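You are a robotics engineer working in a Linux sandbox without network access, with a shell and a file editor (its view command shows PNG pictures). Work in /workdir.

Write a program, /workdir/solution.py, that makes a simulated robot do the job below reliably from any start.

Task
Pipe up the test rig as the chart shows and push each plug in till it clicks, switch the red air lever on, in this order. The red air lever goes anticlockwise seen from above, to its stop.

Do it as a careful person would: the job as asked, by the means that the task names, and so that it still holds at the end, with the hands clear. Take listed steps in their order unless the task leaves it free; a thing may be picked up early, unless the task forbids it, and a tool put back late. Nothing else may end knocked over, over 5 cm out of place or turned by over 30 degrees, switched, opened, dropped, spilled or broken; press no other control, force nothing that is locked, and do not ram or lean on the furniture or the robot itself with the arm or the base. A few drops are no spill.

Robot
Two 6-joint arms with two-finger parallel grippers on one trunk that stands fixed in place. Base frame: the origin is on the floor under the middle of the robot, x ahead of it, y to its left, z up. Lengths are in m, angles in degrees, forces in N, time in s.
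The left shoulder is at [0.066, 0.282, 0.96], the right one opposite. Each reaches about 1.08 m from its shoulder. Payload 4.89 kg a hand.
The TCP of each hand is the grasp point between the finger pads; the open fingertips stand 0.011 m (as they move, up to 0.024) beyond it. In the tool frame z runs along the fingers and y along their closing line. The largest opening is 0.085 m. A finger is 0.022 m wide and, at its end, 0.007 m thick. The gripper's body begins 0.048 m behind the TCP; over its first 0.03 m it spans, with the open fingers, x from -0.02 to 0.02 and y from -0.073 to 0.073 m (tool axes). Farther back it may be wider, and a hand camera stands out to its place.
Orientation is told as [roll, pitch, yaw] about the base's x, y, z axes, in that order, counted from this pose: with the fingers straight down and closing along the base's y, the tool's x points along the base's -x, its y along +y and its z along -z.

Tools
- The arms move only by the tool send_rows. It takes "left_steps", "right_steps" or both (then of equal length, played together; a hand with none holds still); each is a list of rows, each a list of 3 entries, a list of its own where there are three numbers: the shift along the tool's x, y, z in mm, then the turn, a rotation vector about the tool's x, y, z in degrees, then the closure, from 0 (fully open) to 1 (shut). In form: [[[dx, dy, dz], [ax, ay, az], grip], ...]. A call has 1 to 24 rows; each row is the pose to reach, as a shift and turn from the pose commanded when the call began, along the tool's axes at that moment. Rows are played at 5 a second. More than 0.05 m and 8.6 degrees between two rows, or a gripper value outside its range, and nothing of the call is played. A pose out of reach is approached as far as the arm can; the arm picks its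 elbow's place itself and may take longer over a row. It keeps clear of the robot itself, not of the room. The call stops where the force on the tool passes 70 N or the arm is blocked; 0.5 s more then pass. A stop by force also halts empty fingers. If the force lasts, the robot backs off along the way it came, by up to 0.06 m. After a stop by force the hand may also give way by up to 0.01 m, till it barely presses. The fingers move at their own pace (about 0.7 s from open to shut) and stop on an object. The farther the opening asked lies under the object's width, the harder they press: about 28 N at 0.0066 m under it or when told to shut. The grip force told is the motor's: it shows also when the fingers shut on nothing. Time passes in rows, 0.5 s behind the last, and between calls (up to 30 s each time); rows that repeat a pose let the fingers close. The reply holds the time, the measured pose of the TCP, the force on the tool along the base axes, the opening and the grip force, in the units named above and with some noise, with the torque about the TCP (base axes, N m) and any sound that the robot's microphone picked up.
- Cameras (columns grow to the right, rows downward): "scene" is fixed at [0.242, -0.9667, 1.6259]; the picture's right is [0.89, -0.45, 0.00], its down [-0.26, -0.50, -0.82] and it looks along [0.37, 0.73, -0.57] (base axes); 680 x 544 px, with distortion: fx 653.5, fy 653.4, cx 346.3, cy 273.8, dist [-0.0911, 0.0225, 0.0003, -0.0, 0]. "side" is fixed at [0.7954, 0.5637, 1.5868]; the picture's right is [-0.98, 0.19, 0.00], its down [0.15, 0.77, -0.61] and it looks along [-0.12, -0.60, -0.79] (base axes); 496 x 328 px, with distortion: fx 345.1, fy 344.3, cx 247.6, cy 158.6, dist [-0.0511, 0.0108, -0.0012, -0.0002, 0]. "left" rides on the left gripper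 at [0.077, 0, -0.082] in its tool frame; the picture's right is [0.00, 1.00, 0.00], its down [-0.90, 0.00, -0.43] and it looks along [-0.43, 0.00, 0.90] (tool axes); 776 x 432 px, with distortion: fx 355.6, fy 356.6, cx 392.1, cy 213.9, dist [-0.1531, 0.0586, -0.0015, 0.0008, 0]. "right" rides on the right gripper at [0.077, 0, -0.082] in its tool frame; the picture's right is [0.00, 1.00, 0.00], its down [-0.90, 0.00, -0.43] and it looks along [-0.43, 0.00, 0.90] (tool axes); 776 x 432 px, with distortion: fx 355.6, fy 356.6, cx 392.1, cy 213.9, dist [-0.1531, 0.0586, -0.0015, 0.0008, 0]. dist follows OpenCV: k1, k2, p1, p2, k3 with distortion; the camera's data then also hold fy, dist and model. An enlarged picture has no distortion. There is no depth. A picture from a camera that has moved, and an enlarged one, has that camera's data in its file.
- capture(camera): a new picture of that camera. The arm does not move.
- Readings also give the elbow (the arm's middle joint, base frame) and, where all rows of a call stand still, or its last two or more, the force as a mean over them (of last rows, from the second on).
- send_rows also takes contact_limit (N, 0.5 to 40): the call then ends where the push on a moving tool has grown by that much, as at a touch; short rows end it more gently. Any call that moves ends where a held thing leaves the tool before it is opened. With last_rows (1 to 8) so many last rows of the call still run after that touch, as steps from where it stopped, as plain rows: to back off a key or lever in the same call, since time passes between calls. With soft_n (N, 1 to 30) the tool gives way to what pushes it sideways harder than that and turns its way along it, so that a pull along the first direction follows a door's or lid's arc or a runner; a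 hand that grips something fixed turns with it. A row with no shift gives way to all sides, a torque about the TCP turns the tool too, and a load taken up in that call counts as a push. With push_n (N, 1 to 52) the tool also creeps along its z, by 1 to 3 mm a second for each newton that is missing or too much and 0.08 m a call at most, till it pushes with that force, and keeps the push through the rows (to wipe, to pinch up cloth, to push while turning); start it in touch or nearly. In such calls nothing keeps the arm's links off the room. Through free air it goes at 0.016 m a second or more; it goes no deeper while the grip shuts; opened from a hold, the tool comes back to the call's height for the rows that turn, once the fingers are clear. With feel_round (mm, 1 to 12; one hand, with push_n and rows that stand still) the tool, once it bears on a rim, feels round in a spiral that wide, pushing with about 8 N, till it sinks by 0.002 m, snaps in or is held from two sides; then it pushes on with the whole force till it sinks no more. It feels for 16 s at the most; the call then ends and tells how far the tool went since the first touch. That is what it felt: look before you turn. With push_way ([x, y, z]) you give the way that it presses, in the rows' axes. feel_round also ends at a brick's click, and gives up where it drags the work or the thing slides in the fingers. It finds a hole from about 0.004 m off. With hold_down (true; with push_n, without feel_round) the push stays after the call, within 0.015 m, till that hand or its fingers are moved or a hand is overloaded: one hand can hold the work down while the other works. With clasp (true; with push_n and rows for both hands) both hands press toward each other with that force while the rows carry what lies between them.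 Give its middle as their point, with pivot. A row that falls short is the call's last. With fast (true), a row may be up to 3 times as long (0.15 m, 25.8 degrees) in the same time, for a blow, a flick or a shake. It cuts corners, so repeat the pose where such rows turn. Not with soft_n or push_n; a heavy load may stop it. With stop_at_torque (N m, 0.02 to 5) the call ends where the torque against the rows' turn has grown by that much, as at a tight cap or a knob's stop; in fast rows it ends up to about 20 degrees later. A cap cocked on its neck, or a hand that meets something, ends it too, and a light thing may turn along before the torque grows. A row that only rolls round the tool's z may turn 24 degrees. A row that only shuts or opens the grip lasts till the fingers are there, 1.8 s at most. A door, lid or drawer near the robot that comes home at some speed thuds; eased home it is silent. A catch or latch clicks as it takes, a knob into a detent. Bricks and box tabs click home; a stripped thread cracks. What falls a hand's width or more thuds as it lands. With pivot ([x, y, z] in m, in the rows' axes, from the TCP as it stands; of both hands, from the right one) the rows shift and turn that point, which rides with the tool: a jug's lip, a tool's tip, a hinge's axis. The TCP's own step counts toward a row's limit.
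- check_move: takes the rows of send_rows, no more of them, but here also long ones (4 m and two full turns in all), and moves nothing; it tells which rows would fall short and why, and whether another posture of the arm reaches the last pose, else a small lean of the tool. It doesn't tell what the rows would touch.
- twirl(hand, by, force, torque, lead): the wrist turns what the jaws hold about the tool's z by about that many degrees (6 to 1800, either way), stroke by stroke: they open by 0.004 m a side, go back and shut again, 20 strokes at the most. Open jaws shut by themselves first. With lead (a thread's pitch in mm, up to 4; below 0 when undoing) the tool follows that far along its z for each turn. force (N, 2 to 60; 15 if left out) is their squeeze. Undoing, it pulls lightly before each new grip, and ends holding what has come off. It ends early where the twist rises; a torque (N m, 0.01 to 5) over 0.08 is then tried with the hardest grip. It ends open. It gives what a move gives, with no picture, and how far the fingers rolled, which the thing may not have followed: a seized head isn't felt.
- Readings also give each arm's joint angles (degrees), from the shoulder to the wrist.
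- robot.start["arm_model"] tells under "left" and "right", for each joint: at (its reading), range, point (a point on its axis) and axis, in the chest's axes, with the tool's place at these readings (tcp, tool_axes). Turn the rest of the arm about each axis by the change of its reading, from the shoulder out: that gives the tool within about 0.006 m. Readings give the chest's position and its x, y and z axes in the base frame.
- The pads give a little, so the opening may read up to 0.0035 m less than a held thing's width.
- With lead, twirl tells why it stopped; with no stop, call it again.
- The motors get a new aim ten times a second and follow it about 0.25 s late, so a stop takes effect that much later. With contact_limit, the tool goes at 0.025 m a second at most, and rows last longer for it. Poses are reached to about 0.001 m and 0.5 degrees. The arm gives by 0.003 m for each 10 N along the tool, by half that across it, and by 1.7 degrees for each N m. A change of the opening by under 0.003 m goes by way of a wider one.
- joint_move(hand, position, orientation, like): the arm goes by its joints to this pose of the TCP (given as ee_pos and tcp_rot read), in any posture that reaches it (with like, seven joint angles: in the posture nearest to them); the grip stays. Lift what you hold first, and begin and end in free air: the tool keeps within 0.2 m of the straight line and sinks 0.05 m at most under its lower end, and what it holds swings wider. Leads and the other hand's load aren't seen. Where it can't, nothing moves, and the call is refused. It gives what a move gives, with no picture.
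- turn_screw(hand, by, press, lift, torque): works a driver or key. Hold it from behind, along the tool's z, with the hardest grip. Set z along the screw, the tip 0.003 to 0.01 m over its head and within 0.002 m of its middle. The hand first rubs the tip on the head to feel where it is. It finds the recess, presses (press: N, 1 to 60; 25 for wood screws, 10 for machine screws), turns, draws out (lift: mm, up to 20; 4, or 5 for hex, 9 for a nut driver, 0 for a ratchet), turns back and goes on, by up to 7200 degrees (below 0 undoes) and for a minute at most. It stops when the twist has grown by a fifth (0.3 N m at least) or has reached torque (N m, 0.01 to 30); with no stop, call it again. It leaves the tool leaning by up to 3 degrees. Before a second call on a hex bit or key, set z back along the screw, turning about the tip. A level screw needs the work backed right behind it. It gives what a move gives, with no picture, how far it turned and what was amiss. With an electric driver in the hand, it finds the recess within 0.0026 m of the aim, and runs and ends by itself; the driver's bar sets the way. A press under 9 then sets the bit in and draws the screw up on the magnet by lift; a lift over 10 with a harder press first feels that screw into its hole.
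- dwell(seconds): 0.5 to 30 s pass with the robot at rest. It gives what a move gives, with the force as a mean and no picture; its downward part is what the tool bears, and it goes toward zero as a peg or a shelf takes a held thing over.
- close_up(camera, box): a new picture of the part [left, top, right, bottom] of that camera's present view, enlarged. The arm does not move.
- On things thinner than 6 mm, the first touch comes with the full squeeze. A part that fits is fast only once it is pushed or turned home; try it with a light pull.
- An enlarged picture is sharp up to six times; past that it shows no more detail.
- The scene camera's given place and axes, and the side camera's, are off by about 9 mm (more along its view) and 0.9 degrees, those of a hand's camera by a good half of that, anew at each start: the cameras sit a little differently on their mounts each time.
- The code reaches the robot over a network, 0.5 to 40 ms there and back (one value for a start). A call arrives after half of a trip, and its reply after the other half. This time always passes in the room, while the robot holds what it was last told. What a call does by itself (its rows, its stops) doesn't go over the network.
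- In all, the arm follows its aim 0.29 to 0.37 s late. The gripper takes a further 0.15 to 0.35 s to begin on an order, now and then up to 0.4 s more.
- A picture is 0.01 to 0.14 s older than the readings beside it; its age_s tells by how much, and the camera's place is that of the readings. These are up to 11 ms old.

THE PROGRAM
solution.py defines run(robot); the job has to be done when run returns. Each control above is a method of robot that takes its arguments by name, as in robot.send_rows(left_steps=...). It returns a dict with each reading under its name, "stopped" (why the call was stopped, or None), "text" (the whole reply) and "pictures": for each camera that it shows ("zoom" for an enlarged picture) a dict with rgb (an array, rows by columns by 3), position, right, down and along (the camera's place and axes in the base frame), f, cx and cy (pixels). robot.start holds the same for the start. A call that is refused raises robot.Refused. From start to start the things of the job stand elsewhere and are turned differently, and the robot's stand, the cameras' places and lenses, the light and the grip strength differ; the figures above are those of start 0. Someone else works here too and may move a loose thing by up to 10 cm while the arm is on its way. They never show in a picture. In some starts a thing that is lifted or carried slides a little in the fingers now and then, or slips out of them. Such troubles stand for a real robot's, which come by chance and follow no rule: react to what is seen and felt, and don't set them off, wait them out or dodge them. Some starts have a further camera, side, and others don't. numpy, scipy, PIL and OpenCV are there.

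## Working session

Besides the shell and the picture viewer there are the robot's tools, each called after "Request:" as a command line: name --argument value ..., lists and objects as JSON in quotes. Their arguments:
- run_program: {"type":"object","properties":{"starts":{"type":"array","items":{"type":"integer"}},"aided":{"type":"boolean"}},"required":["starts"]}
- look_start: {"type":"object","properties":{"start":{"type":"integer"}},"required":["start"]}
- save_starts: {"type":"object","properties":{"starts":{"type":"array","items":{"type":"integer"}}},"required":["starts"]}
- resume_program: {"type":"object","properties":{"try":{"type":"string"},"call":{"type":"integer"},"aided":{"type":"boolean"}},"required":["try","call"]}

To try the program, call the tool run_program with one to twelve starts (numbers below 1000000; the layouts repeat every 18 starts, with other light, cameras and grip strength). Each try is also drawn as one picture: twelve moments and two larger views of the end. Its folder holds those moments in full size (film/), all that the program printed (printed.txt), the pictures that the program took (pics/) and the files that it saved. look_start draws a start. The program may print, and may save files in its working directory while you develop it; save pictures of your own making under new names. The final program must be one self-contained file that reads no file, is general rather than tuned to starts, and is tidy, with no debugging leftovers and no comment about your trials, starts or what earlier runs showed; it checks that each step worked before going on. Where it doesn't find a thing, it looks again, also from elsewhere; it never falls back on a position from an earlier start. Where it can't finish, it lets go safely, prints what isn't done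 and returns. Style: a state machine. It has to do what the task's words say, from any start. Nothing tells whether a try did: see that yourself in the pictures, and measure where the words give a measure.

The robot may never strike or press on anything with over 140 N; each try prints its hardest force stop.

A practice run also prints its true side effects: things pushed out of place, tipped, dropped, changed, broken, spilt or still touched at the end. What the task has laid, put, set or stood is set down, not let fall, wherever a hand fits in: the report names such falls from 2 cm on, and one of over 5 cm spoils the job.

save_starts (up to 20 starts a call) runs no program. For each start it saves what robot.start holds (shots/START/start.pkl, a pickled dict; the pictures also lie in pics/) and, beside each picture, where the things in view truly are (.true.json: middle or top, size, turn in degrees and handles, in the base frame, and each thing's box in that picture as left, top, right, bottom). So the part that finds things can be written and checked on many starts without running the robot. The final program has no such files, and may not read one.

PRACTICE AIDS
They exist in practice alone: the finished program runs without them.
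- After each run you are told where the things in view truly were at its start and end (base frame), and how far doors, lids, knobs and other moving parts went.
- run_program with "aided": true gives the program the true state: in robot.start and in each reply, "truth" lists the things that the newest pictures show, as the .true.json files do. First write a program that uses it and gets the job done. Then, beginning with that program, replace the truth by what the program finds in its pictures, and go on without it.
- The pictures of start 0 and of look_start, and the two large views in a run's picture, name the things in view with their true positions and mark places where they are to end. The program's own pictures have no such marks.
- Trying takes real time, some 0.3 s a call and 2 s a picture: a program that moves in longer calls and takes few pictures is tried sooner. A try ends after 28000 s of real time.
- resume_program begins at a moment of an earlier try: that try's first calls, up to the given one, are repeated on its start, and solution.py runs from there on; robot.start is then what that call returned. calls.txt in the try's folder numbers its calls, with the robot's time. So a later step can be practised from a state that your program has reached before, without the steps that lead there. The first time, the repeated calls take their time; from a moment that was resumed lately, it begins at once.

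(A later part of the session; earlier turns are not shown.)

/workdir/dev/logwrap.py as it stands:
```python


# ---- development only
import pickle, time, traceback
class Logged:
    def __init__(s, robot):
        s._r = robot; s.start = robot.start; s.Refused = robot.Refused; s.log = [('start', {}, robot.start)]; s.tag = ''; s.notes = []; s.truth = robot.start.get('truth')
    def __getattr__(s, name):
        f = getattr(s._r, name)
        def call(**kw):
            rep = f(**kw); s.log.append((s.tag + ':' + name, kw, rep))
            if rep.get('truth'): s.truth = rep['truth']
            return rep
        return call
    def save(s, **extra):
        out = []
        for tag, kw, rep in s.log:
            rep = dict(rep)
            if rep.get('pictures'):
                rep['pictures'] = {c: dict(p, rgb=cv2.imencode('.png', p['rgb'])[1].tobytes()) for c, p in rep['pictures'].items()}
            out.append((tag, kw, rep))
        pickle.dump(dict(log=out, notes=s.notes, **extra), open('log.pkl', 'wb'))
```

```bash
                    + abs(turn) / 15 + max(0.0, abs(off_heading - turn) - 60) / 2
                    + 20 * distance(middle, self.rig.ports[port]) + 40 * (not self.can_grasp(laid, grasp)))
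            plans.append((cost, drawn, end))
        for _, *poses in sorted(plans, key=lambda plan: plan[0]):
            if all(self.hand_fits(pose, PLUG_OPENING) for pose in poses):
                return poses
        raise Setback("there is no room to shift the plug")

    def hindrance(self, ports, other_ports, other_plugs):
        """How much a hose between two ports would be in the way of another hose's plugs."""
        (right, left), others = self.rig.local(self.rig.ports[ports])[1], self.rig.local(self.rig.ports[other_ports])[1]
        half_span = (left - right) / 2
        bulge = np.sqrt(max(2 * (HOSE_LENGTH / np.pi) ** 2 - half_span ** 2, 0.03 ** 2))
        angles = np.linspace(0, np.pi, 60)
        arc = np.c_[-0.03 - bulge * np.sin(angles), right + half_span * (1 + np.cos(angles))]
        cost = np.sum((right < others) & (others < left)) * ramp(bulge, 0.12, 0.07)
        for plug in other_plugs:
            depth, side, _ = self.rig.local(plug.middle)
            enclosed = np.hypot(min(depth + 0.03, 0) / bulge, (side - right) / half_span - 1) < 1
            cost += max(np.exp(-(distance(arc, (depth, side)).min() / 0.025) ** 2), 0.6 * enclosed)
        return cost


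E
cat > src/70_job.py <<'E'
# ---------------------------------------------------------------- the job

class State(enum.Enum):
    SURVEY = "find the ports and the lever, and calibrate the hand cameras"
    READ_CHART = "learn which hose joins which ports"
    CHOOSE = "find the loose plugs and choose the next"
    INSPECT = "look closely at that plug and at what lies round it"
    SHIFT = "draw a badly lying plug to a free place"
    GRASP = "take the plug"
    CARRY = "bring it before its port"
    INSERT = "push it in till it clicks"
    LET_GO = "set down whatever the hand still holds, and lift the hand"
    VERIFY = "see that the plugs sit in their ports"
    RESEAT = "push home a plug that stands out"
    SWITCH_ON = "turn the air lever to its stop"
    FINISH = "take the hands away and report"


class Job:
    """Each state is the method of its name. It returns the next state, or raises a Setback."""

    MAX_SETBACKS = 5  # of a state that is simply tried again
    MAX_TRIES = 18  # for one hose
    TRIED_AGAIN = (State.SURVEY, State.READ_CHART, State.LET_GO, State.VERIFY, State.SWITCH_ON)

    def __init__(self, robot):
        self.hands = Hands(robot)
        self.setbacks = Counter()
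        self.rig = self.bench = None
        self.links = {}  # the two ports of each colour
        self.tries = Counter()  # for each colour
        self.history = {}  # for each port, the states that its plug has been through
        self.hand, self.plug, self.port = HANDS[0], None, None
        self.grip, self.opening, self.path = None, PLUG_OPENING, None
        self.air_on = False

    def run(self):
        state = State.SURVEY
        while state is not State.FINISH:
            try:
                state = self.step(state)
            except Setback as setback:
                print(f"Could not {state.value}: {setback}.")
                state = self.after_setback(state)
        self.finish()

    def step(self, state):
        return getattr(self, state.name.lower())()

    def after_setback(self, state):
        self.setbacks[state] += 1
        if state not in self.TRIED_AGAIN:
            return State.LET_GO
        return state if self.setbacks[state] < self.MAX_SETBACKS else State.FINISH

    # ------------------------------------------------------------ moves and looks

    def route(self, hand, pose):
        """The way to a pose that keeps over everything on the bench."""
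        floor = self.rig.bench + SAFE_HEIGHT
        now = self.hands.pose(hand)
        return [shifted(end, max(0.0, floor - end.place[2]) * UP) for end in (now, pose)] + [pose]

    def parked(self, hand):
        return Pose(self.rig.point(-0.3, SIDES[hand] * (self.rig.half_length + 0.17), 0.3), leaning(5, self.rig.heading))

    def look_with_both(self, poses):
        """Opens both hands and takes them to the poses, given for the left and the right one."""
        for hand in HANDS:
            self.hands.plan_opening(hand, OPENING)
        self.hands.move_together({hand: self.route(hand, pose) for hand, pose in zip(HANDS, poses)}, rest=2)

    def go_alone(self, hand, pose, opening):
        """Takes one hand to a pose, and the other out of its way."""
        self.hands.plan_opening(hand, opening)
        paths = {each: self.route(each, pose if each == hand else self.parked(each)) for each in HANDS}
        if not self.hands.move_together(paths, rest=2):
            self.hands.move(hand, pose, rest=2)

    def views_round(self, hand, place):
        """Three steep pictures of a place, from different sides."""
        views = []
        for lean, heading in ((3, 55), (-13, 0), (3, -55)):
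            pose = looking_at(place, 0.27, lean, self.rig.heading + SIDES[hand] * heading)
            self.go_alone(hand, pose, OPENING)
            views.append(self.hands.view(hand))
        return views

    def come_down(self, pose, slack):
        """Brings the working hand gently down to a pose."""
        self.hands.move(self.hand, withdrawn(pose, 0.012), step=0.01, rest=0, contact_limit=5)
        if distance(self.hands.pose(self.hand).place, pose.place) < 0.016:
            self.hands.move(self.hand, pose, step=0.003, contact_limit=5)
        if distance(self.hands.pose(self.hand).place, pose.place) > slack:
            raise Setback("something stopped the hand on its way down")

    def hover(self, pose, opening):
        """Takes the working hand over a pose and makes sure that the plug still lies where it did."""
        self.go_alone(self.hand, withdrawn(pose, 0.1), opening)
        self.hands.move(self.hand, withdrawn(pose, 0.07))
        view = self.hands.view(self.hand)
        if view.sample(view.clear, self.plug.middle) > 0.5 and likeness(self.plug, [view]) < 0.2:
            raise Setback("the plug no longer lies where it did")

    def holds(self, width):
        return abs(self.hands.opening(self.hand) - width) < 0.002

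    def held_plug(self):
        """The plug in the working hand, as that hand's camera sees it."""
        if not self.holds(2 * BARREL_RADIUS):
            raise Setback("the fingers do not hold just the plug")
        tool = self.hands.pose(self.hand)
        level = tool.axes @ leaning(LEAN, 0).T
        middle = tool.place + level @ [AHEAD, 0, -BELOW]
        view = self.hands.close_view(self.hand, middle + np.outer([-0.04, 0.05], level[:, 0]))
        guesses = [Plug(self.plug.colour, middle + shift * level[:, 0], level @ direction(0, rise))
                   for shift, rise in ((0, 0), (0, 12), (0, -12), (0.006, 0))]
        plug = max((fitted(guess, [view], slack=(0.003, 0.001, 0.003, 10, 3)) for guess in guesses),
                   key=lambda plug: likeness(plug, [view]))
        ahead, _, above = (plug.middle - middle) @ level
        rise = np.degrees(np.arcsin(plug.axis @ level[:, 2]))
        if likeness(plug, [view]) < 0.35 or not -0.0045 < ahead < 0.008 or abs(above) > 0.005 or abs(rise) > 9:
            raise Setback("the plug does not sit well in the fingers")
        tip = np.array([AHEAD + ahead, 0, above - BELOW]) + TIP_END * direction(0, rise)
        return Hold(tip @ leaning(LEAN, 0), rise)

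    def before_port(self, hold, gap, lift=0.0):
        """The pose that sets the held plug in line with its port, with that gap between them."""
        axes = leaning(LEAN - hold.rise, self.rig.heading)
        return Pose(self.rig.ports[self.port] - gap * self.rig.inward + lift * UP - axes @ hold.tip, axes)

    def gap_to_port(self, hold):
        tool = self.hands.pose(self.hand)
        return (self.rig.ports[self.port] - tool.place - tool.axes @ hold.tip) @ self.rig.inward

    def push_home(self, travel):
        """Pushes the held plug on by so much and then harder till it clicks. Returns whether it did."""
        clicks = self.hands.sounds["snap"]
        for length in (travel + 18 * GIVE, 0.003, 0.003):
            free = self.hands.nudge(self.hand, length * self.rig.inward, step=0.002, contact_limit=30)
            push = -self.hands.force(self.hand) @ self.rig.inward
            if self.hands.sounds["snap"] > clicks or push > 23 or not free:
                break
        if push > 3:
            self.hands.nudge(self.hand, -push * GIVE * self.rig.inward, step=0.003)
        return self.hands.sounds["snap"] > clicks

    def release(self):
        self.hands.set_opening(self.hand, max(self.opening, self.hands.opening(self.hand) + 0.005 * self.hands.closure[self.hand] ** 20))
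        self.hands.move(self.hand, withdrawn(self.hands.pose(self.hand), 0.09), step=0.02, rest=0)

    def free_ports(self, colour):
        return [port for port in self.links[colour] if port not in self.bench.seated]

    def hoses_to_do(self):
        return [colour for colour in self.links if self.free_ports(colour) and self.tries[colour] < self.MAX_TRIES]

    # ------------------------------------------------------------ the states

    def survey(self):
        hands, attempt = self.hands, self.setbacks[State.SURVEY]
        offset = np.array([(0, 0, 0), (0, 0.08, 0.02), (0, -0.08, 0.02), (-0.08, 0, 0.05), (0.05, 0, 0.05)][attempt])
        views = {hand: [] for hand in HANDS}

        def look(poses):
            hands.move_together({hand: [pose] for hand, pose in zip(HANDS, poses)}, rest=3)
            for hand in HANDS:
                views[hand].append(hands.view(hand))

        for ahead, height in ((0.66, 1.02), (0.68, 0.92)):
            look(Pose(offset + [ahead, SIDES[hand] * 0.18, height], leaning(25, 0)) for hand in HANDS)
        rows = {hand: longest_row(rings_in_pair(*views[hand]), 0.006) for hand in HANDS}
        if min(map(len, rows.values())) < 3:
            raise Setback("too few ports are in sight")
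        rough = Rig(longest_row(np.vstack(list(rows.values())), 0.02))
        for range_, lean, heading in ((0.22, 40, 0), (0.22, 30, 35), (0.26, 5, 0), (0.22, 30, -35), (0.2, 45, -10)):
            look(looking_at(rough.point(0, SIDES[hand] * 0.17, PORT_HEIGHT), range_, lean, rough.heading + heading)
                 for hand in HANDS)
        self.rig, hands.mounts = calibrate(views, rows)
        lever = find_lever(views["left"], self.rig) or find_lever(views["right"], self.rig)
        if lever is None:
            raise Setback("the lever is not in sight")
        hands.whites = {hand: bench_white(views[hand], self.rig) for hand in HANDS}
        self.bench = Bench(self.rig, lever)
        return State.READ_CHART

    def read_chart(self):
        rig, attempt = self.rig, self.setbacks[State.READ_CHART]
        side, lean = ((0, 30), (-0.1, 22), (0.08, 22), (-0.05, 40), (0.05, 15))[attempt]
        self.look_with_both(looking_at(rig.point(0, SIDES[hand] * 0.16, 0.055), 0.26, lean + 10, rig.heading) for hand in HANDS)
        labels = [self.hands.close_view(hand, [rig.point(0, SIDES[hand] * side, 0.06) for side in (-0.04, rig.half_length + 0.04)])
                  for hand in HANDS]
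        self.go_alone("right", looking_at(rig.point(0.2, side, 0.17), 0.5, lean, rig.heading), OPENING)
        _, field = chart_rows(self.hands.view("right"), rig)
        chart = self.hands.close_view("right", field(-0.5, 2.3, -1.2, 4.8)[::8, ::8].reshape(-1, 3))
        self.links = links_of_chart(chart, labels, rig)
        print("The chart joins these ports, counted from the right:", self.links)
        return State.CHOOSE

    def choose(self):
        rig, bench, colours = self.rig, self.bench, self.hoses_to_do()
        if not colours or self.hands.sounds["pop"]:
            return State.VERIFY
        grid = bench.grid(rig.point(-0.13, 0, 0), rig.half_length + 0.35, 0.22, 0.002)
        for depth, side, height, lean in OVERVIEWS:
            self.look_with_both(Pose(rig.point(depth, SIDES[hand] * side, height), leaning(lean, rig.heading)) for hand in HANDS)
            views = [self.hands.view(hand) for hand in HANDS]
            loose = {colour: find_plugs(colour, views, grid, bench.has_room)[:len(self.free_ports(colour))] for colour in colours}
            colour = self.next_hose(loose)
            if len(loose[colour]) == len(self.free_ports(colour)):
                break
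        self.tries[colour] += 1 if loose[colour] else 6
        if not loose[colour]:
            print(f"No loose {colour} plug is in sight.")
            return State.VERIFY
        self.plug, self.port = self.next_plug(loose[colour], self.free_ports(colour))
        history = self.history.setdefault(self.port, [])
        side = rig.local(self.plug.middle)[1] + rig.local(rig.ports[self.port])[1]
        self.hand = HANDS[(side < 0.14) ^ (history.count("out of reach") % 2)]
        return State.INSPECT

    def next_hose(self, loose):
        """A begun hose comes first, one that resists last; else the order that hinders least."""
        costs = {(first, later): self.bench.hindrance(self.links[first], self.free_ports(later), loose[later])
                 for first, later in itertools.permutations(loose, 2)}
        order = min(itertools.permutations(loose), key=lambda order: sum(map(costs.get, itertools.combinations(order, 2))))
        return min(order, key=lambda colour: (self.tries[colour] // 6, len(self.free_ports(colour))))

    def next_plug(self, plugs, ports):
        """The right plug goes to the right port. The one that leads the way goes first, if a hand fits in."""
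        plugs = sorted(plugs, key=lambda plug: self.rig.local(plug.middle)[1])
        if len(plugs) < len(ports):
            return plugs[0], min(ports, key=lambda port: distance(self.rig.ports[port], plugs[0].middle))
        leftward = (self.rig.ports[ports].mean(0) - np.mean([plug.middle for plug in plugs], 0)) @ self.rig.along > 0
        pairs = list(zip(plugs, ports))[::-1 if leftward else 1]
        return max(pairs, key=lambda pair: self.bench.can_grasp(pair[0], self.bench.grasp_pose(pair[0])))

    def inspect(self):
        bench, history = self.bench, self.history[self.port]
        views = self.views_round(self.hand, self.plug.middle)
        near = find_plugs(self.plug.colour, views, bench.grid(self.plug.middle, 0.05, 0.05, 0.001), bench.has_room)
        if not near:
            raise Setback("the plug no longer lies where it did")
        self.plug = min(near, key=lambda plug: distance(plug.middle, self.plug.middle))
        hose = trace_hose(self.plug, views, self.rig)
        obstacles = obstacles_round(self.plug, hose, views, self.rig)
        self.grip, self.opening = bench.plan_grasp(self.plug, obstacles, 25 + 60 * history.count(State.SHIFT)), PLUG_OPENING
        if self.grip is not None and history[-1:] != [State.GRASP]:
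            if self.hands.reaches(self.hand, self.grip, bench.grasp_pose(bench.seat(self.port, self.plug.colour))):
                return State.GRASP
            history.append("out of reach")
        self.grip, self.opening = bench.plan_pinch(self.plug, hose, obstacles, 3 * history.count("missed"))
        self.path = bench.plan_shift(self.plug, self.grip, obstacles, self.port)
        if not self.hands.reaches(self.hand, self.grip, *self.path):
            history.append("out of reach")
            raise Setback("the plug is out of this hand's reach")
        return State.SHIFT

    def shift(self):
        history = self.history[self.port]
        print(f"Shifting a {self.plug.colour} plug to a free place.")
        self.hover(self.grip, self.opening)
        history.append("missed")
        self.come_down(self.grip, 0.004)
        self.hands.nudge(self.hand, 0.0005 * UP, rest=0)
        self.hands.set_opening(self.hand, 0.0)
        if not self.holds(2 * (BARREL_RADIUS if self.opening == PLUG_OPENING else HOSE_RADIUS) - 0.0005):
            raise Setback("the fingers missed it")
        history[-1] = State.SHIFT
        path = [shifted(pose, 0.005 * UP) for pose in (self.hands.pose(self.hand), *self.path)]
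        self.hands.move(self.hand, *path, step=0.01, rest=0, contact_limit=5)
        return State.LET_GO

    def grasp(self):
        history = self.history[self.port]
        self.hover(self.grip, self.opening)
        history.append(State.GRASP)
        self.come_down(self.grip, 0.0035)
        self.hands.set_opening(self.hand, 0.0)
        self.held_plug()
        history.append(State.CARRY)
        return State.CARRY

    def carry(self):
        start, end = self.hands.pose(self.hand), self.before_port(LEVEL_HOLD, 0.07, CARRY_LIFT)
        drawn = shifted(start, 0.004 * UP - 0.015 * self.plug.axis)
        clear = shifted(drawn, -max(0.0, self.rig.local(drawn.place)[0] + 0.085) * self.rig.inward)
        lifted = shifted(clear, (end.place - clear.place) * UP)
        limit = 5 + 2 * min(2, self.history[self.port].count(State.CARRY) - 1)
        if not self.hands.move(self.hand, drawn, clear, lifted, end, step=0.015, contact_limit=limit):
            raise Setback("its hose caught on something" if self.holds(2 * BARREL_RADIUS) else "it slipped out")
        return State.INSERT

    def insert(self):
        hands, hand = self.hands, self.hand
        for _ in range(3):
            hold = self.held_plug()
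            way_in = [[self.before_port(hold, 0.018, CARRY_LIFT), self.before_port(hold, 0.014)]]
            way_in += [[self.before_port(hold, gap)] for gap in (0.007, 0.003, -0.006)]
            for poses in way_in:
                if not hands.move(hand, *poses, step=0.003 if len(poses) == 1 else 0.01, contact_limit=6):
                    break
            if not self.holds(2 * BARREL_RADIUS):
                raise Setback("it slipped out")
            clicks = hands.sounds["snap"]
            if abs(self.gap_to_port(hold)) < 0.004:
                hands.feel_round(hand, self.rig.inward, 18)
            if self.gap_to_port(hold) < -0.004:
                clicked = hands.sounds["snap"] > clicks
                if self.push_home(self.gap_to_port(hold) + TIP_END - BARREL_HALF) or clicked:
                    self.bench.seated[self.port] = self.plug.colour
                    self.history.pop(self.port)
                    print(f"A {self.plug.colour} plug clicked into port {self.port}.")
                    self.release()
                    return State.CHOOSE
            hands.nudge(hand, min(0.0, self.gap_to_port(hold) - 0.016) * self.rig.inward, step=0.003, rest=0)
            hands.move(hand, self.before_port(hold, 0.018, CARRY_LIFT), self.before_port(hold, 0.07, CARRY_LIFT), step=0.015)
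        raise Setback("it did not click")

    def let_go(self):
        hands, hand = self.hands, self.hand
        if hands.closure[hand] == 1.0 and hands.opening(hand) > 0.002:
            now = hands.pose(hand)
            if self.rig.local(now.place)[2] > self.rig.local(self.grip.place)[2] + 0.01:
                clear = shifted(now, -max(0.0, self.rig.local(now.place)[0] + 0.1) * self.rig.inward)
                hands.move(hand, clear, step=0.015, rest=0, contact_limit=6)
            lowest = self.bench.over_bench(shifted(hands.pose(hand), -SAFE_HEIGHT * UP), 0.001)
            hands.move(hand, lowest, step=0.004, rest=0, contact_limit=4)
        if self.rig.local(hands.pose(hand).place)[2] < 0.1:
            self.release()
        return State.CHOOSE

    def verify(self):
        rig, bench = self.rig, self.bench
        self.hands.sounds["pop"] = 0
        views = []
        for lean, heading in ((-10, 0), (3, -30)):
            self.look_with_both(looking_at(rig.point(-0.02, SIDES[hand] * 0.16, PORT_HEIGHT), 0.26, lean, rig.heading + SIDES[hand] * heading)
                                for hand in HANDS)
            views += [self.hands.view(hand) for hand in HANDS]
        gaps = {}
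        for colour, ports in self.links.items():
            for port in ports:
                found = plug_at_seat(bench.seat(port, colour), views)
                if found is None:
                    if bench.seated.pop(port, None):
                        print(f"The {colour} plug has come out of port {port}.")
                elif self.tries[colour] < self.MAX_TRIES:
                    gaps[port] = found, distance(found.middle, bench.seat(port, colour).middle)
        for port, (plug, gap) in gaps.items():
            if gap > 0.004 or port not in bench.seated:
                self.plug, self.port = plug, port
                return State.RESEAT
        if len(bench.seated) == len(rig.ports):
            return State.SWITCH_ON
        return State.CHOOSE if self.hoses_to_do() else State.FINISH

    def reseat(self):
        print(f"Pushing the {self.plug.colour} plug in port {self.port} home again.")
        self.tries[self.plug.colour] += 3
        self.hand = HANDS[int(self.rig.local(self.plug.middle)[1] < 0.07)]
        self.grip, self.opening = self.bench.grasp_pose(self.plug), PLUG_OPENING
        self.go_alone(self.hand, withdrawn(self.grip, 0.07), self.opening)
        self.come_down(self.grip, 0.004)
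        self.hands.set_opening(self.hand, 0.0)
        if self.holds(2 * BARREL_RADIUS):
            self.push_home(distance(self.plug.middle, self.bench.seat(self.port, self.plug.colour).middle))
            self.bench.seated[self.port] = self.plug.colour
        self.release()
        return State.VERIFY

    def switch_on(self):
        hands, first = self.hands, self.bench.lever
        self.hand = hand = HANDS[int(self.rig.local(first.pivot)[1] < 0)]
        self.opening = 0.026

        def look():
            lever = find_lever(self.views_round(hand, first.pivot + 0.01 * direction(first.heading + 45)), self.rig)
            if lever is None:
                raise Setback("the lever is not in sight")
            return lever

        def astride(turn):
            heading = lever.heading + turn
            place = lever.pivot + 0.66 * lever.length * direction(heading) + (FINGER_END - 0.008) * UP
            return Pose(place, leaning(0, heading + 180))

        lever = look()
        self.go_alone(hand, withdrawn(astride(0), 0.05), self.opening)
        self.come_down(astride(0), 0.003)
        to_go = 90 - wrapped(lever.heading - first.heading)
        hands.move(hand, *map(astride, np.arange(0, to_go - 8, 5)), astride(to_go - 8), rest=0, contact_limit=14)
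        reached = wrapped(heading_of(hands.pose(hand).place - lever.pivot) - lever.heading)
        stopped = not hands.move(hand, *map(astride, reached + np.arange(2, 48, 2)), contact_limit=10)
        reached = wrapped(heading_of(hands.pose(hand).place - lever.pivot) - lever.heading)
        hands.move(hand, astride(reached - 3), withdrawn(astride(reached - 3), 0.07), step=0.02)
        turned = wrapped(look().heading - first.heading)
        if not stopped or turned < 80:
            raise Setback(f"it has turned by {turned:.0f} degrees and is not at its stop")
        print(f"The air lever has turned by {turned:.0f} degrees to its stop.")
        self.air_on = True
        return State.FINISH

    def finish(self):
        if self.rig is not None:
            self.look_with_both(map(self.parked, HANDS))
        if not self.links:
            print("Not done: the rig or its chart could not be made out, so nothing is piped up.")
        for colour in self.links:
            if self.free_ports(colour):
                print(f"Not done: the {colour} hose is missing in ports {self.free_ports(colour)}.")
        print("Done: the rig is piped up and the air is on." if self.air_on else "Not done: the air is not switched on.")


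def run(robot):
    Job(robot).run()
E
python - <<'E'
s=open('/workdir/src/10_head.py').read()
s=s.replace('HANDS = ("left", "right")\n','HANDS = ("left", "right")\nSIDES = {"left": 1, "right": -1}\n')
s=s.replace('''
Pose = namedtuple("Pose", "place axes")
''','''# Where both hands look for loose plugs: depth, side and height by the rig, and lean.
OVERVIEWS = ((-0.17, 0.2, 0.31, 0), (-0.04, 0.17, 0.24, -15), (-0.26, 0.17, 0.3, -10), (-0.1, 0.36, 0.25, -5))

Pose = namedtuple("Pose", "place axes")
Hold = namedtuple("Hold", "tip rise")  # of a held plug: its tip in the tool frame, its tilt in the fingers
''')
open('/workdir/src/10_head.py','w').write(s)
s=open('/workdir/src/70_job.py').read()
s=s.replace('''class State(enum.Enum):''','''LEVEL_HOLD = Hold(np.array([AHEAD + TIP_END, 0, -BELOW]) @ leaning(LEAN, 0), 0.0)


class State(enum.Enum):''')
s=s.replace('''        self.hands.set_opening(self.hand, max(self.opening, self.hands.opening(self.hand) + 0.005 * self.hands.closure[self.hand] ** 20))
''','''        if self.hands.closure[self.hand] == 1.0:
            self.hands.set_opening(self.hand, max(self.opening, self.hands.opening(self.hand) + 0.006))
''')
open('/workdir/src/70_job.py','w').write(s)
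s=open('/workdir/src/50_chart.py').read().replace('def read_chart(','def links_of_chart(')
open('/workdir/src/50_chart.py','w').write(s)
s=open('/workdir/src/30_rig.py').read()
s=s.replace('''def bench_white(''','''def calibrate(views, rows):
    """The rig and the cameras' mounts, from each hand's pictures and its rough row of ports."""
    mounts, ports = {hand: np.zeros(6) for hand in HANDS}, []
    for hand, row in rows.items():
        for reach in (0.014, 0.004):
            row, fit, _ = adjust(views[hand], row, mounts, reach)
            mounts[hand] = fit[hand]
        ports += list(row)
    ports = longest_row(merged(ports, 0.01), 0.005)
    ports, mounts, misfit = adjust(views["left"] + views["right"], ports, mounts, 0.004)
    if len(ports) != 2 * len(COLOURS) or misfit > 0.5:
        raise Setback("the pictures do not agree on two ports for each hose")
    return Rig(ports), mounts


def bench_white(''')
s=s.replace('''    along = unit((ports[-1] - ports[0]) * [1, 1, 0])
    sightings''','''    if len(ports) < 3:
        raise Setback("too few ports are in sight")
    along = unit((ports[-1] - ports[0]) * [1, 1, 0])
    sightings''')
open('/workdir/src/30_rig.py','w').write(s)
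s=open('/workdir/src/40_plugs.py').read()
s+='''def plug_at_seat(seat, views):
    """The plug that sits in a port, home or not, or None if the port is empty."""
    views = sorted(views, key=lambda view: distance(view.place, seat.middle))[:2]
    plug = fitted(seat, views, slack=(0.005, 0.0005, 0.0005, 1, 1))
    in_sight, coloured = sum(Patch(view, plug, 0.004).tally(plug) for view in views)
    gap = (seat.middle - plug.middle) @ seat.axis
    if coloured[1] < 0.5 * in_sight[1] or distance(plug.middle, seat.point(-gap)) > 0.005:
        return None
    return Plug(seat.colour, seat.point(-max(gap, 0.0)), seat.axis)


'''
open('/workdir/src/40_plugs.py','w').write(s)
E
cat > dev/tail.py <<'E'


def run(robot):
    R = Logged(robot); job = Job(R); t0 = time.time(); G = globals()
    def spy(owner, name, keep=lambda a, r: r):
        f = owner[name] if isinstance(owner, dict) else getattr(owner, name)
        def g(*a, **k):
            r = f(*a, **k); R.notes.append((len(R.log), name, plain(keep(a, r)))); return r
        owner.__setitem__(name, g) if isinstance(owner, dict) else setattr(owner, name, g)
    def plain(x):
        if isinstance(x, dict): return {k: plain(v) for k, v in x.items()}
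        return [plain(y) for y in x] if isinstance(x, (list, tuple)) else x
    for n in ('find_plugs', 'find_lever', 'trace_hose', 'plug_at_seat'): spy(G, n)
    spy(G, 'obstacles_round', lambda a, r: r.astype(np.float32)); spy(Job, 'held_plug')
    step = job.step
    def logged_step(state):
        R.tag = state.name
        R.notes.append((len(R.log), 'state', plain((state.name, job.hand, job.port, job.plug, job.grip, job.path, job.opening))))
        try: return step(state)
        except Setback as e: R.notes.append((len(R.log), 'setback', str(e))); raise
    job.step = logged_step
    try: dev_setup(job); job.run()
    except Exception: traceback.print_exc()
    finally:
        R.save(mounts=job.hands.mounts, ports=job.rig.ports if job.rig else None, white=job.hands.whites, lever=plain(job.bench.lever) if job.bench else None)
        print('real', round(time.time() - t0), 'sim', job.hands.readings['t'])
def dev_setup(job): pass
E
cat > dev/build.sh <<'E'
#!/bin/bash
# build.sh [final | extra files]
cd /workdir
if [ "$1" = final ]; then cat src/*.py > solution.py; else cat src/*.py dev/logwrap.py dev/tail.py "$@" > solution.py; fi
python -m pyflakes solution.py 2>/dev/null; python -c "import solution" && wc -l solution.py
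E
chmod +x dev/build.sh; dev/build.sh
cat > tmp/a.py <<'E'
exec(open('/workdir/dev/fitlib.py').read())
for run in R6:
    L=Log(run); rig=L.rig; L.white={h:np.ones(3) for h in HANDS}; vs=[v for v in L.views('first','cal') if v.hand=='left']
    l=find_lever(vs,rig)
    print(run[4:], l and (np.round((l.pivot-[0.88,rig.ports[-1][1]+0.094,0.798])*1000,1).tolist(),round(l.heading,1),round(float(l.length),3)),end=' ')
    if l is None: continue
    L=Log(run); B=Bench(rig,l); vs=[L.view(it) for it in L.items if it['tag']=='over' and it['i']<31]
    grid=B.grid(rig.point(-0.13,0,0),rig.half_length+0.35,0.22,0.002); t=time.time()
    J=Job.__new__(Job); J.rig=rig; J.bench=B; J.tries=Counter(); J.links={'red':[7,8],'yellow':[6,9],'green':[0,5],'blue':[1,4],'black':[2,3]}
    loose={c:find_plugs(c,vs,grid,B.has_room) for c in COLOURS}; print([len(x) for x in loose.values()],[B.can_grasp(p,B.grasp_pose(p)) for x in loose.values() for p in x].count(False),round(time.time()-t,1),end=' ')
    while loose: c=J.next_hose(loose); loose.pop(c); print(c,end=' ')
    print(all(B.hand_fits(B.grasp_pose(B.seat(p,'red')),PLUG_OPENING) for p in range(10)))
E
python tmp/a.py
```

```text
1417 solution.py
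start4 ([0.6, -1.0, -1.6], 86.7, 0.066) [3, 2, 2, 2, 2] 1 3.0 blue black red yellow green True
start5 ([1.7, -0.4, -3.6], 87.5, 0.062) [3, 2, 2, 2, 2] 1 3.4 blue black yellow red green True
start6 ([-0.0, -1.4, -1.4], 86.9, 0.066) [3, 2, 2, 2, 2] 1 4.0 blue black red green yellow True
start7 ([-0.7, -1.4, 0.6], 86.0, 0.065) [3, 2, 2, 3, 2] 2 3.5 blue black red yellow green True
start8 ([-2.6, -2.5, 2.6], 85.5, 0.065) [3, 2, 2, 3, 2] 2 4.7 blue black red yellow green True
start10 ([1.1, -1.3, -1.5], 86.6, 0.065) [2, 2, 2, 2, 2] 1 3.9 blue black red yellow green True
start11 ([-0.9, -2.8, 2.7], 86.0, 0.066) [3, 2, 2, 2, 2] 1 3.1 blue black red yellow green True
start13 ([1.1, -0.0, -3.6], 87.2, 0.066) [2, 2, 2, 2, 2] 0 2.7 black blue yellow red green True
start14 ([1.6, -0.8, -3.8], 86.8, 0.066) [3, 2, 2, 2, 2] 1 2.2 blue black red yellow green True
start15 ([0.7, -1.8, -1.3], 86.8, 0.067) [3, 2, 2, 2, 2] 1 2.9 blue black red yellow green True
start16 ([0.7, -1.0, -2.3], 86.2, 0.064) [3, 2, 2, 2, 2] 1 2.5 blue black red yellow green True
start17 ([3.6, -0.7, -3.6], 87.4, 0.064) [3, 2, 2, 2, 2] 1 2.4 blue black red yellow green True
```

```bash
cd /workdir; ls; ls src dev runs; wc -l src/*.py; cat dev/build.sh; cat src/10_head.py src/20_view.py
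```

```text
dev
pics
runs
shots
solution.py
src
start0
tmp
dev:
base.py
build.sh
e1.py
e2.py
e3.py
e4.py
e5.py
fitlib.py
lib.py
logwrap.py
pics.py
roomlib.py
sheet.py
tail.py
vis1.py

runs:
002_start0
003_start0
004_start1
004_start15
004_start2
004_start29
004_start48
004_start8
005_start0
005_start1
005_start12
005_start2
005_start3
005_start9
006_start10
006_start11
006_start13
006_start14
006_start15
006_start16
006_start17
006_start4
006_start5
006_start6
006_start7
006_start8

src:
10_head.py
20_view.py
30_rig.py
40_plugs.py
45_room.py
50_chart.py
55_lever.py
58_plan.py
60_hands.py
70_job.py
  133 src/10_head.py
   84 src/20_view.py
  158 src/30_rig.py
  170 src/40_plugs.py
   48 src/45_room.py
   95 src/50_chart.py
   27 src/55_lever.py
  123 src/58_plan.py
  110 src/60_hands.py
  420 src/70_job.py
 1368 total
#!/bin/bash
# build.sh [final | extra files]
cd /workdir
if [ "$1" = final ]; then cat src/*.py > solution.py; else cat src/*.py dev/logwrap.py dev/tail.py "$@" > solution.py; fi
python -m pyflakes solution.py 2>/dev/null; python -c "import solution" && wc -l solution.py
"""Pipes up the pneumatic test rig as its chart shows, then turns the air lever to its stop.

The job is a state machine (see Job). Lengths are in metres and angles in degrees; places are in
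the base frame unless a name says otherwise.
"""
import enum
import functools
import itertools
from collections import Counter, namedtuple

import cv2
import numpy as np
from scipy import ndimage, optimize, special
from scipy.spatial.transform import Rotation

HANDS = ("left", "right")
SIDES = {"left": 1, "right": -1}
COLOURS = ("red", "yellow", "green", "blue", "black")
# The shares of red, green and blue in each hue, where the bench counts as grey.
HUES = {"red": (0.57, 0.21, 0.22), "yellow": (0.46, 0.385, 0.155),
        "green": (0.22, 0.47, 0.31), "blue": (0.18, 0.28, 0.54)}
UP = np.array([0.0, 0.0, 1.0])

# The plugs, measured along their axis from the middle of the barrel.
BARREL_RADIUS, BARREL_HALF = 0.0065, 0.014
TIP_RADIUS, TIP_END = 0.0026, 0.026
BOOT_RADIUS, BOOT_END = 0.0038, -0.022
HOSE_RADIUS, HOSE_LENGTH = 0.0021, 0.345
MIN_LIKENESS = 0.45  # of a plug to its pictures

# The rig.
PORT_HEIGHT = 0.040  # of the ports over the bench
RING_RADIUS = 0.0065  # of the brass ring round a port
RIG_HEIGHT = 0.125
BLOCK_MARGIN = 0.032  # how far a block reaches beyond its outer ports
HANDLE_OVERHANG = 0.008  # of the lever's handle beyond its pivot
LEVER_FOOT_RADIUS = 0.022

# The hands, in the tool frame.
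OPENING = 0.085
FINGER_END, FINGER_HALF_WIDTH, FINGER_THICKNESS = 0.0244, 0.011, 0.007
CAMERA_PLACE = np.array([0.077, 0.0, -0.082])
CAMERA_AXIS = np.array([-0.432, 0.0, 0.902])
GIVE = 0.0003  # of an arm, for each newton that it pushes a plug with

# How a plug is taken and carried.
LEAN = 20.0  # of the fingers toward the plug's tip, which keeps the wrist off the rig
AHEAD, BELOW = 0.010, 0.0212  # the middle of a level plug, from the TCP
PLUG_OPENING, HOSE_OPENING = 0.021, 0.014
CARRY_LIFT = 0.014  # over the ports
SAFE_HEIGHT = 0.17  # of a TCP that travels over the bench
# Where both hands look for loose plugs: depth, side and height by the rig, and lean.
OVERVIEWS = ((-0.17, 0.2, 0.31, 0), (-0.04, 0.17, 0.24, -15), (-0.26, 0.17, 0.3, -10), (-0.1, 0.36, 0.25, -5))

Pose = namedtuple("Pose", "place axes")
Hold = namedtuple("Hold", "tip rise")  # of a held plug: its tip in the tool frame, its tilt in the fingers


class Setback(Exception):
    """A step did not work; the job may try it again."""


# ---------------------------------------------------------------- geometry

def unit(vectors):
    vectors = np.asarray(vectors, float)
    return vectors / np.linalg.norm(vectors, axis=-1, keepdims=True)


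def distance(a, b):
    return np.linalg.norm(np.subtract(a, b), axis=-1)


def direction(heading, rise=0.0):
    heading, rise = np.radians([heading, rise])
    return np.array([np.cos(heading) * np.cos(rise), np.sin(heading) * np.cos(rise), np.sin(rise)])


def heading_of(vector):
    return float(np.degrees(np.arctan2(vector[1], vector[0])))


def wrapped(angle):
    return (angle + 180.0) % 360.0 - 180.0


def tool_axes(roll, pitch, yaw):
    turn = Rotation.from_euler("xyz", [roll, pitch, yaw], degrees=True)
    return turn.as_matrix() @ np.diag([-1.0, 1.0, -1.0])


def leaning(lean, heading):
    """Axes of a tool whose fingers point down and, by the lean, toward the heading."""
    return tool_axes(0.0, -lean, heading)


def shifted(pose, shift):
    return Pose(pose.place + shift, pose.axes)


def withdrawn(pose, length):
    return shifted(pose, -length * pose.axes[:, 2])


def spin(angle):
    """The matrix of an anticlockwise turn, seen from above."""
    return Rotation.from_rotvec(angle * UP, degrees=True).as_matrix()


def looking_at(target, range_, lean, heading):
    """The tool pose that has the target in the middle of the hand's picture."""
    axes = leaning(lean, heading)
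    return Pose(target - axes @ (CAMERA_PLACE + range_ * CAMERA_AXIS), axes)


def plane_grid(middle, across, down, half_width, half_height, step):
    """Points on a plane, laid out like the pixels of a picture."""
    columns = np.arange(-round(half_width / step), round(half_width / step) + 1) * step
    rows = np.arange(-round(half_height / step), round(half_height / step) + 1) * step
    return middle + columns[None, :, None] * across + rows[:, None, None] * down


def nearest_to_rays(origins, rays):
    """The point nearest to all rays, and its largest distance from one of them."""
    across = np.eye(3) - rays[:, :, None] * rays[:, None, :]
    point = np.linalg.lstsq(across.sum(0), np.einsum("nij,nj->i", across, origins), rcond=None)[0]
    return point, np.linalg.norm(np.cross(point - origins, rays), axis=1).max()


def ramp(values, low, high):
    return np.clip((values - low) / (high - low), 0.0, 1.0)


# ---------------------------------------------------------------- pictures

class View:
    """A picture of a hand camera, with the geometry that links its pixels to the room."""

    def __init__(self, picture, hand, tool, opening, mount, white):
        self.rgb = (picture["rgb"] / white).astype(np.float32)
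        self.hand, self.tool, self.opening = hand, tool, opening
        self.lens = np.array([[picture["f"], 0.0, picture["cx"]],
                              [0.0, picture.get("fy", picture["f"]), picture["cy"]],
                              [0.0, 0.0, 1.0]])
        self.distortion = np.array(picture.get("dist", np.zeros(5)), float)
        told_axes = np.array([picture["right"], picture["down"], picture["along"]]).T
        self.told = Pose(np.array(picture["position"]), Rotation.from_matrix(told_axes).as_matrix())
        self.remount(mount)

    def remount(self, mount):
        """Corrects the camera's told pose by a shift and a turn in its own axes."""
        self.place = self.told.place + self.told.axes @ mount[:3]
        self.axes = self.told.axes @ Rotation.from_rotvec(mount[3:]).as_matrix()

    def pixels(self, points):
        local = (np.asarray(points) - self.place) @ self.axes
        depth = np.maximum(local[..., 2], 1e-3)
        x, y = np.clip(local[..., 0] / depth, -3, 3), np.clip(local[..., 1] / depth, -3, 3)
        k1, k2, p1, p2, k3 = self.distortion
        r2 = x * x + y * y
        gain = 1 + r2 * (k1 + r2 * (k2 + r2 * k3))
        column = x * gain + 2 * p1 * x * y + p2 * (r2 + 2 * x * x)
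        row = y * gain + 2 * p2 * x * y + p1 * (r2 + 2 * y * y)
        return np.stack([column, row], -1) * self.lens.diagonal()[:2] + self.lens[:2, 2]

    def rays(self, pixels):
        flat = cv2.undistortPointsIter(np.array(pixels, float).reshape(-1, 1, 2), self.lens,
                                       self.distortion, None, None, (3, 30, 1e-9))[:, 0]
        return unit(np.c_[flat, np.ones(len(flat))] @ self.axes.T)

    def sample(self, image, points, outside=0.0):
        """The values of an image of this view where the points appear."""
        shape, count = np.shape(points)[:-1], np.size(points) // 3
        pixels = self.pixels(points).astype(np.float32).reshape(-1, 2)
        table = np.pad(pixels, ((0, 256 - count % 256), (0, 0))).reshape(-1, 256, 2)
        values = cv2.remap(image, table, None, cv2.INTER_LINEAR, borderValue=(outside,) * 3)
        return values.reshape(-1, *image.shape[2:])[:count].reshape(shape + image.shape[2:])

    def clear(self):
        """1 where the hand's own fingers are not in the way, else 0."""
        clear = np.ones(self.rgb.shape[:2], np.float32)
        for corners in finger_hulls(self.opening):
            pixels = self.pixels(self.tool.place + corners @ self.tool.axes.T)
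            cv2.fillConvexPoly(clear, cv2.convexHull(pixels.round().astype(np.int32)), 0.0)
        return clear

    def masks(self):
        """For each colour, how surely each pixel has it, from 0 to 1."""
        tint = (self.rgb + 2) / (self.rgb + 2).sum(2, keepdims=True) - 1 / 3
        strength = np.linalg.norm(tint, axis=2) + 1e-6
        masks = {}
        for colour, hue in HUES.items():
            hue = np.float32(hue) - 1 / 3
            part = tint @ hue / np.linalg.norm(hue)
            masks[colour] = ramp(part / np.linalg.norm(hue), 0.25, 0.65) * ramp(part / strength, 0.86, 0.93)
        light = self.rgb.max(2)
        usual = np.percentile(light[self.clear > 0], 70)
        lit = self.clear * (light > 0.5 * usual) * (strength < 0.05) + np.float32(0.01)
        window = (round(self.lens[0, 0] / 8),) * 2
        background = cv2.blur(lit * np.where(lit > 0.5, light, usual), window) / cv2.blur(lit, window)
        masks["black"] = ramp(light / background, 0.7, 0.4) * ramp(strength, 0.11, 0.07)
        return {colour: mask * self.clear for colour, mask in masks.items()}


def finger_hulls(opening):
    """The corners of convex bodies that enclose the fingers and their links, in the tool frame."""
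    half, end = opening / 2, FINGER_END - 0.0134 * (opening / OPENING) ** 3
    pad = [(FINGER_HALF_WIDTH, y, z) for y, z in
           ((half, end), (half + 0.008, end), (half, end - 0.04), (half + 0.024, end - 0.04), (half + 0.014, end - 0.008))]
    link = [(x, y, z) for x, y, z in
            ((0.02, half, end - 0.04), (0.02, half + 0.024, end - 0.034), (0.02, 0.01, -0.06), (0.02, 0.075, -0.06))]
    return [np.array([(front * x, side * y, z) for x, y, z in part for front in (1, -1)])
            for part in (pad, link) for side in (1, -1)]
```

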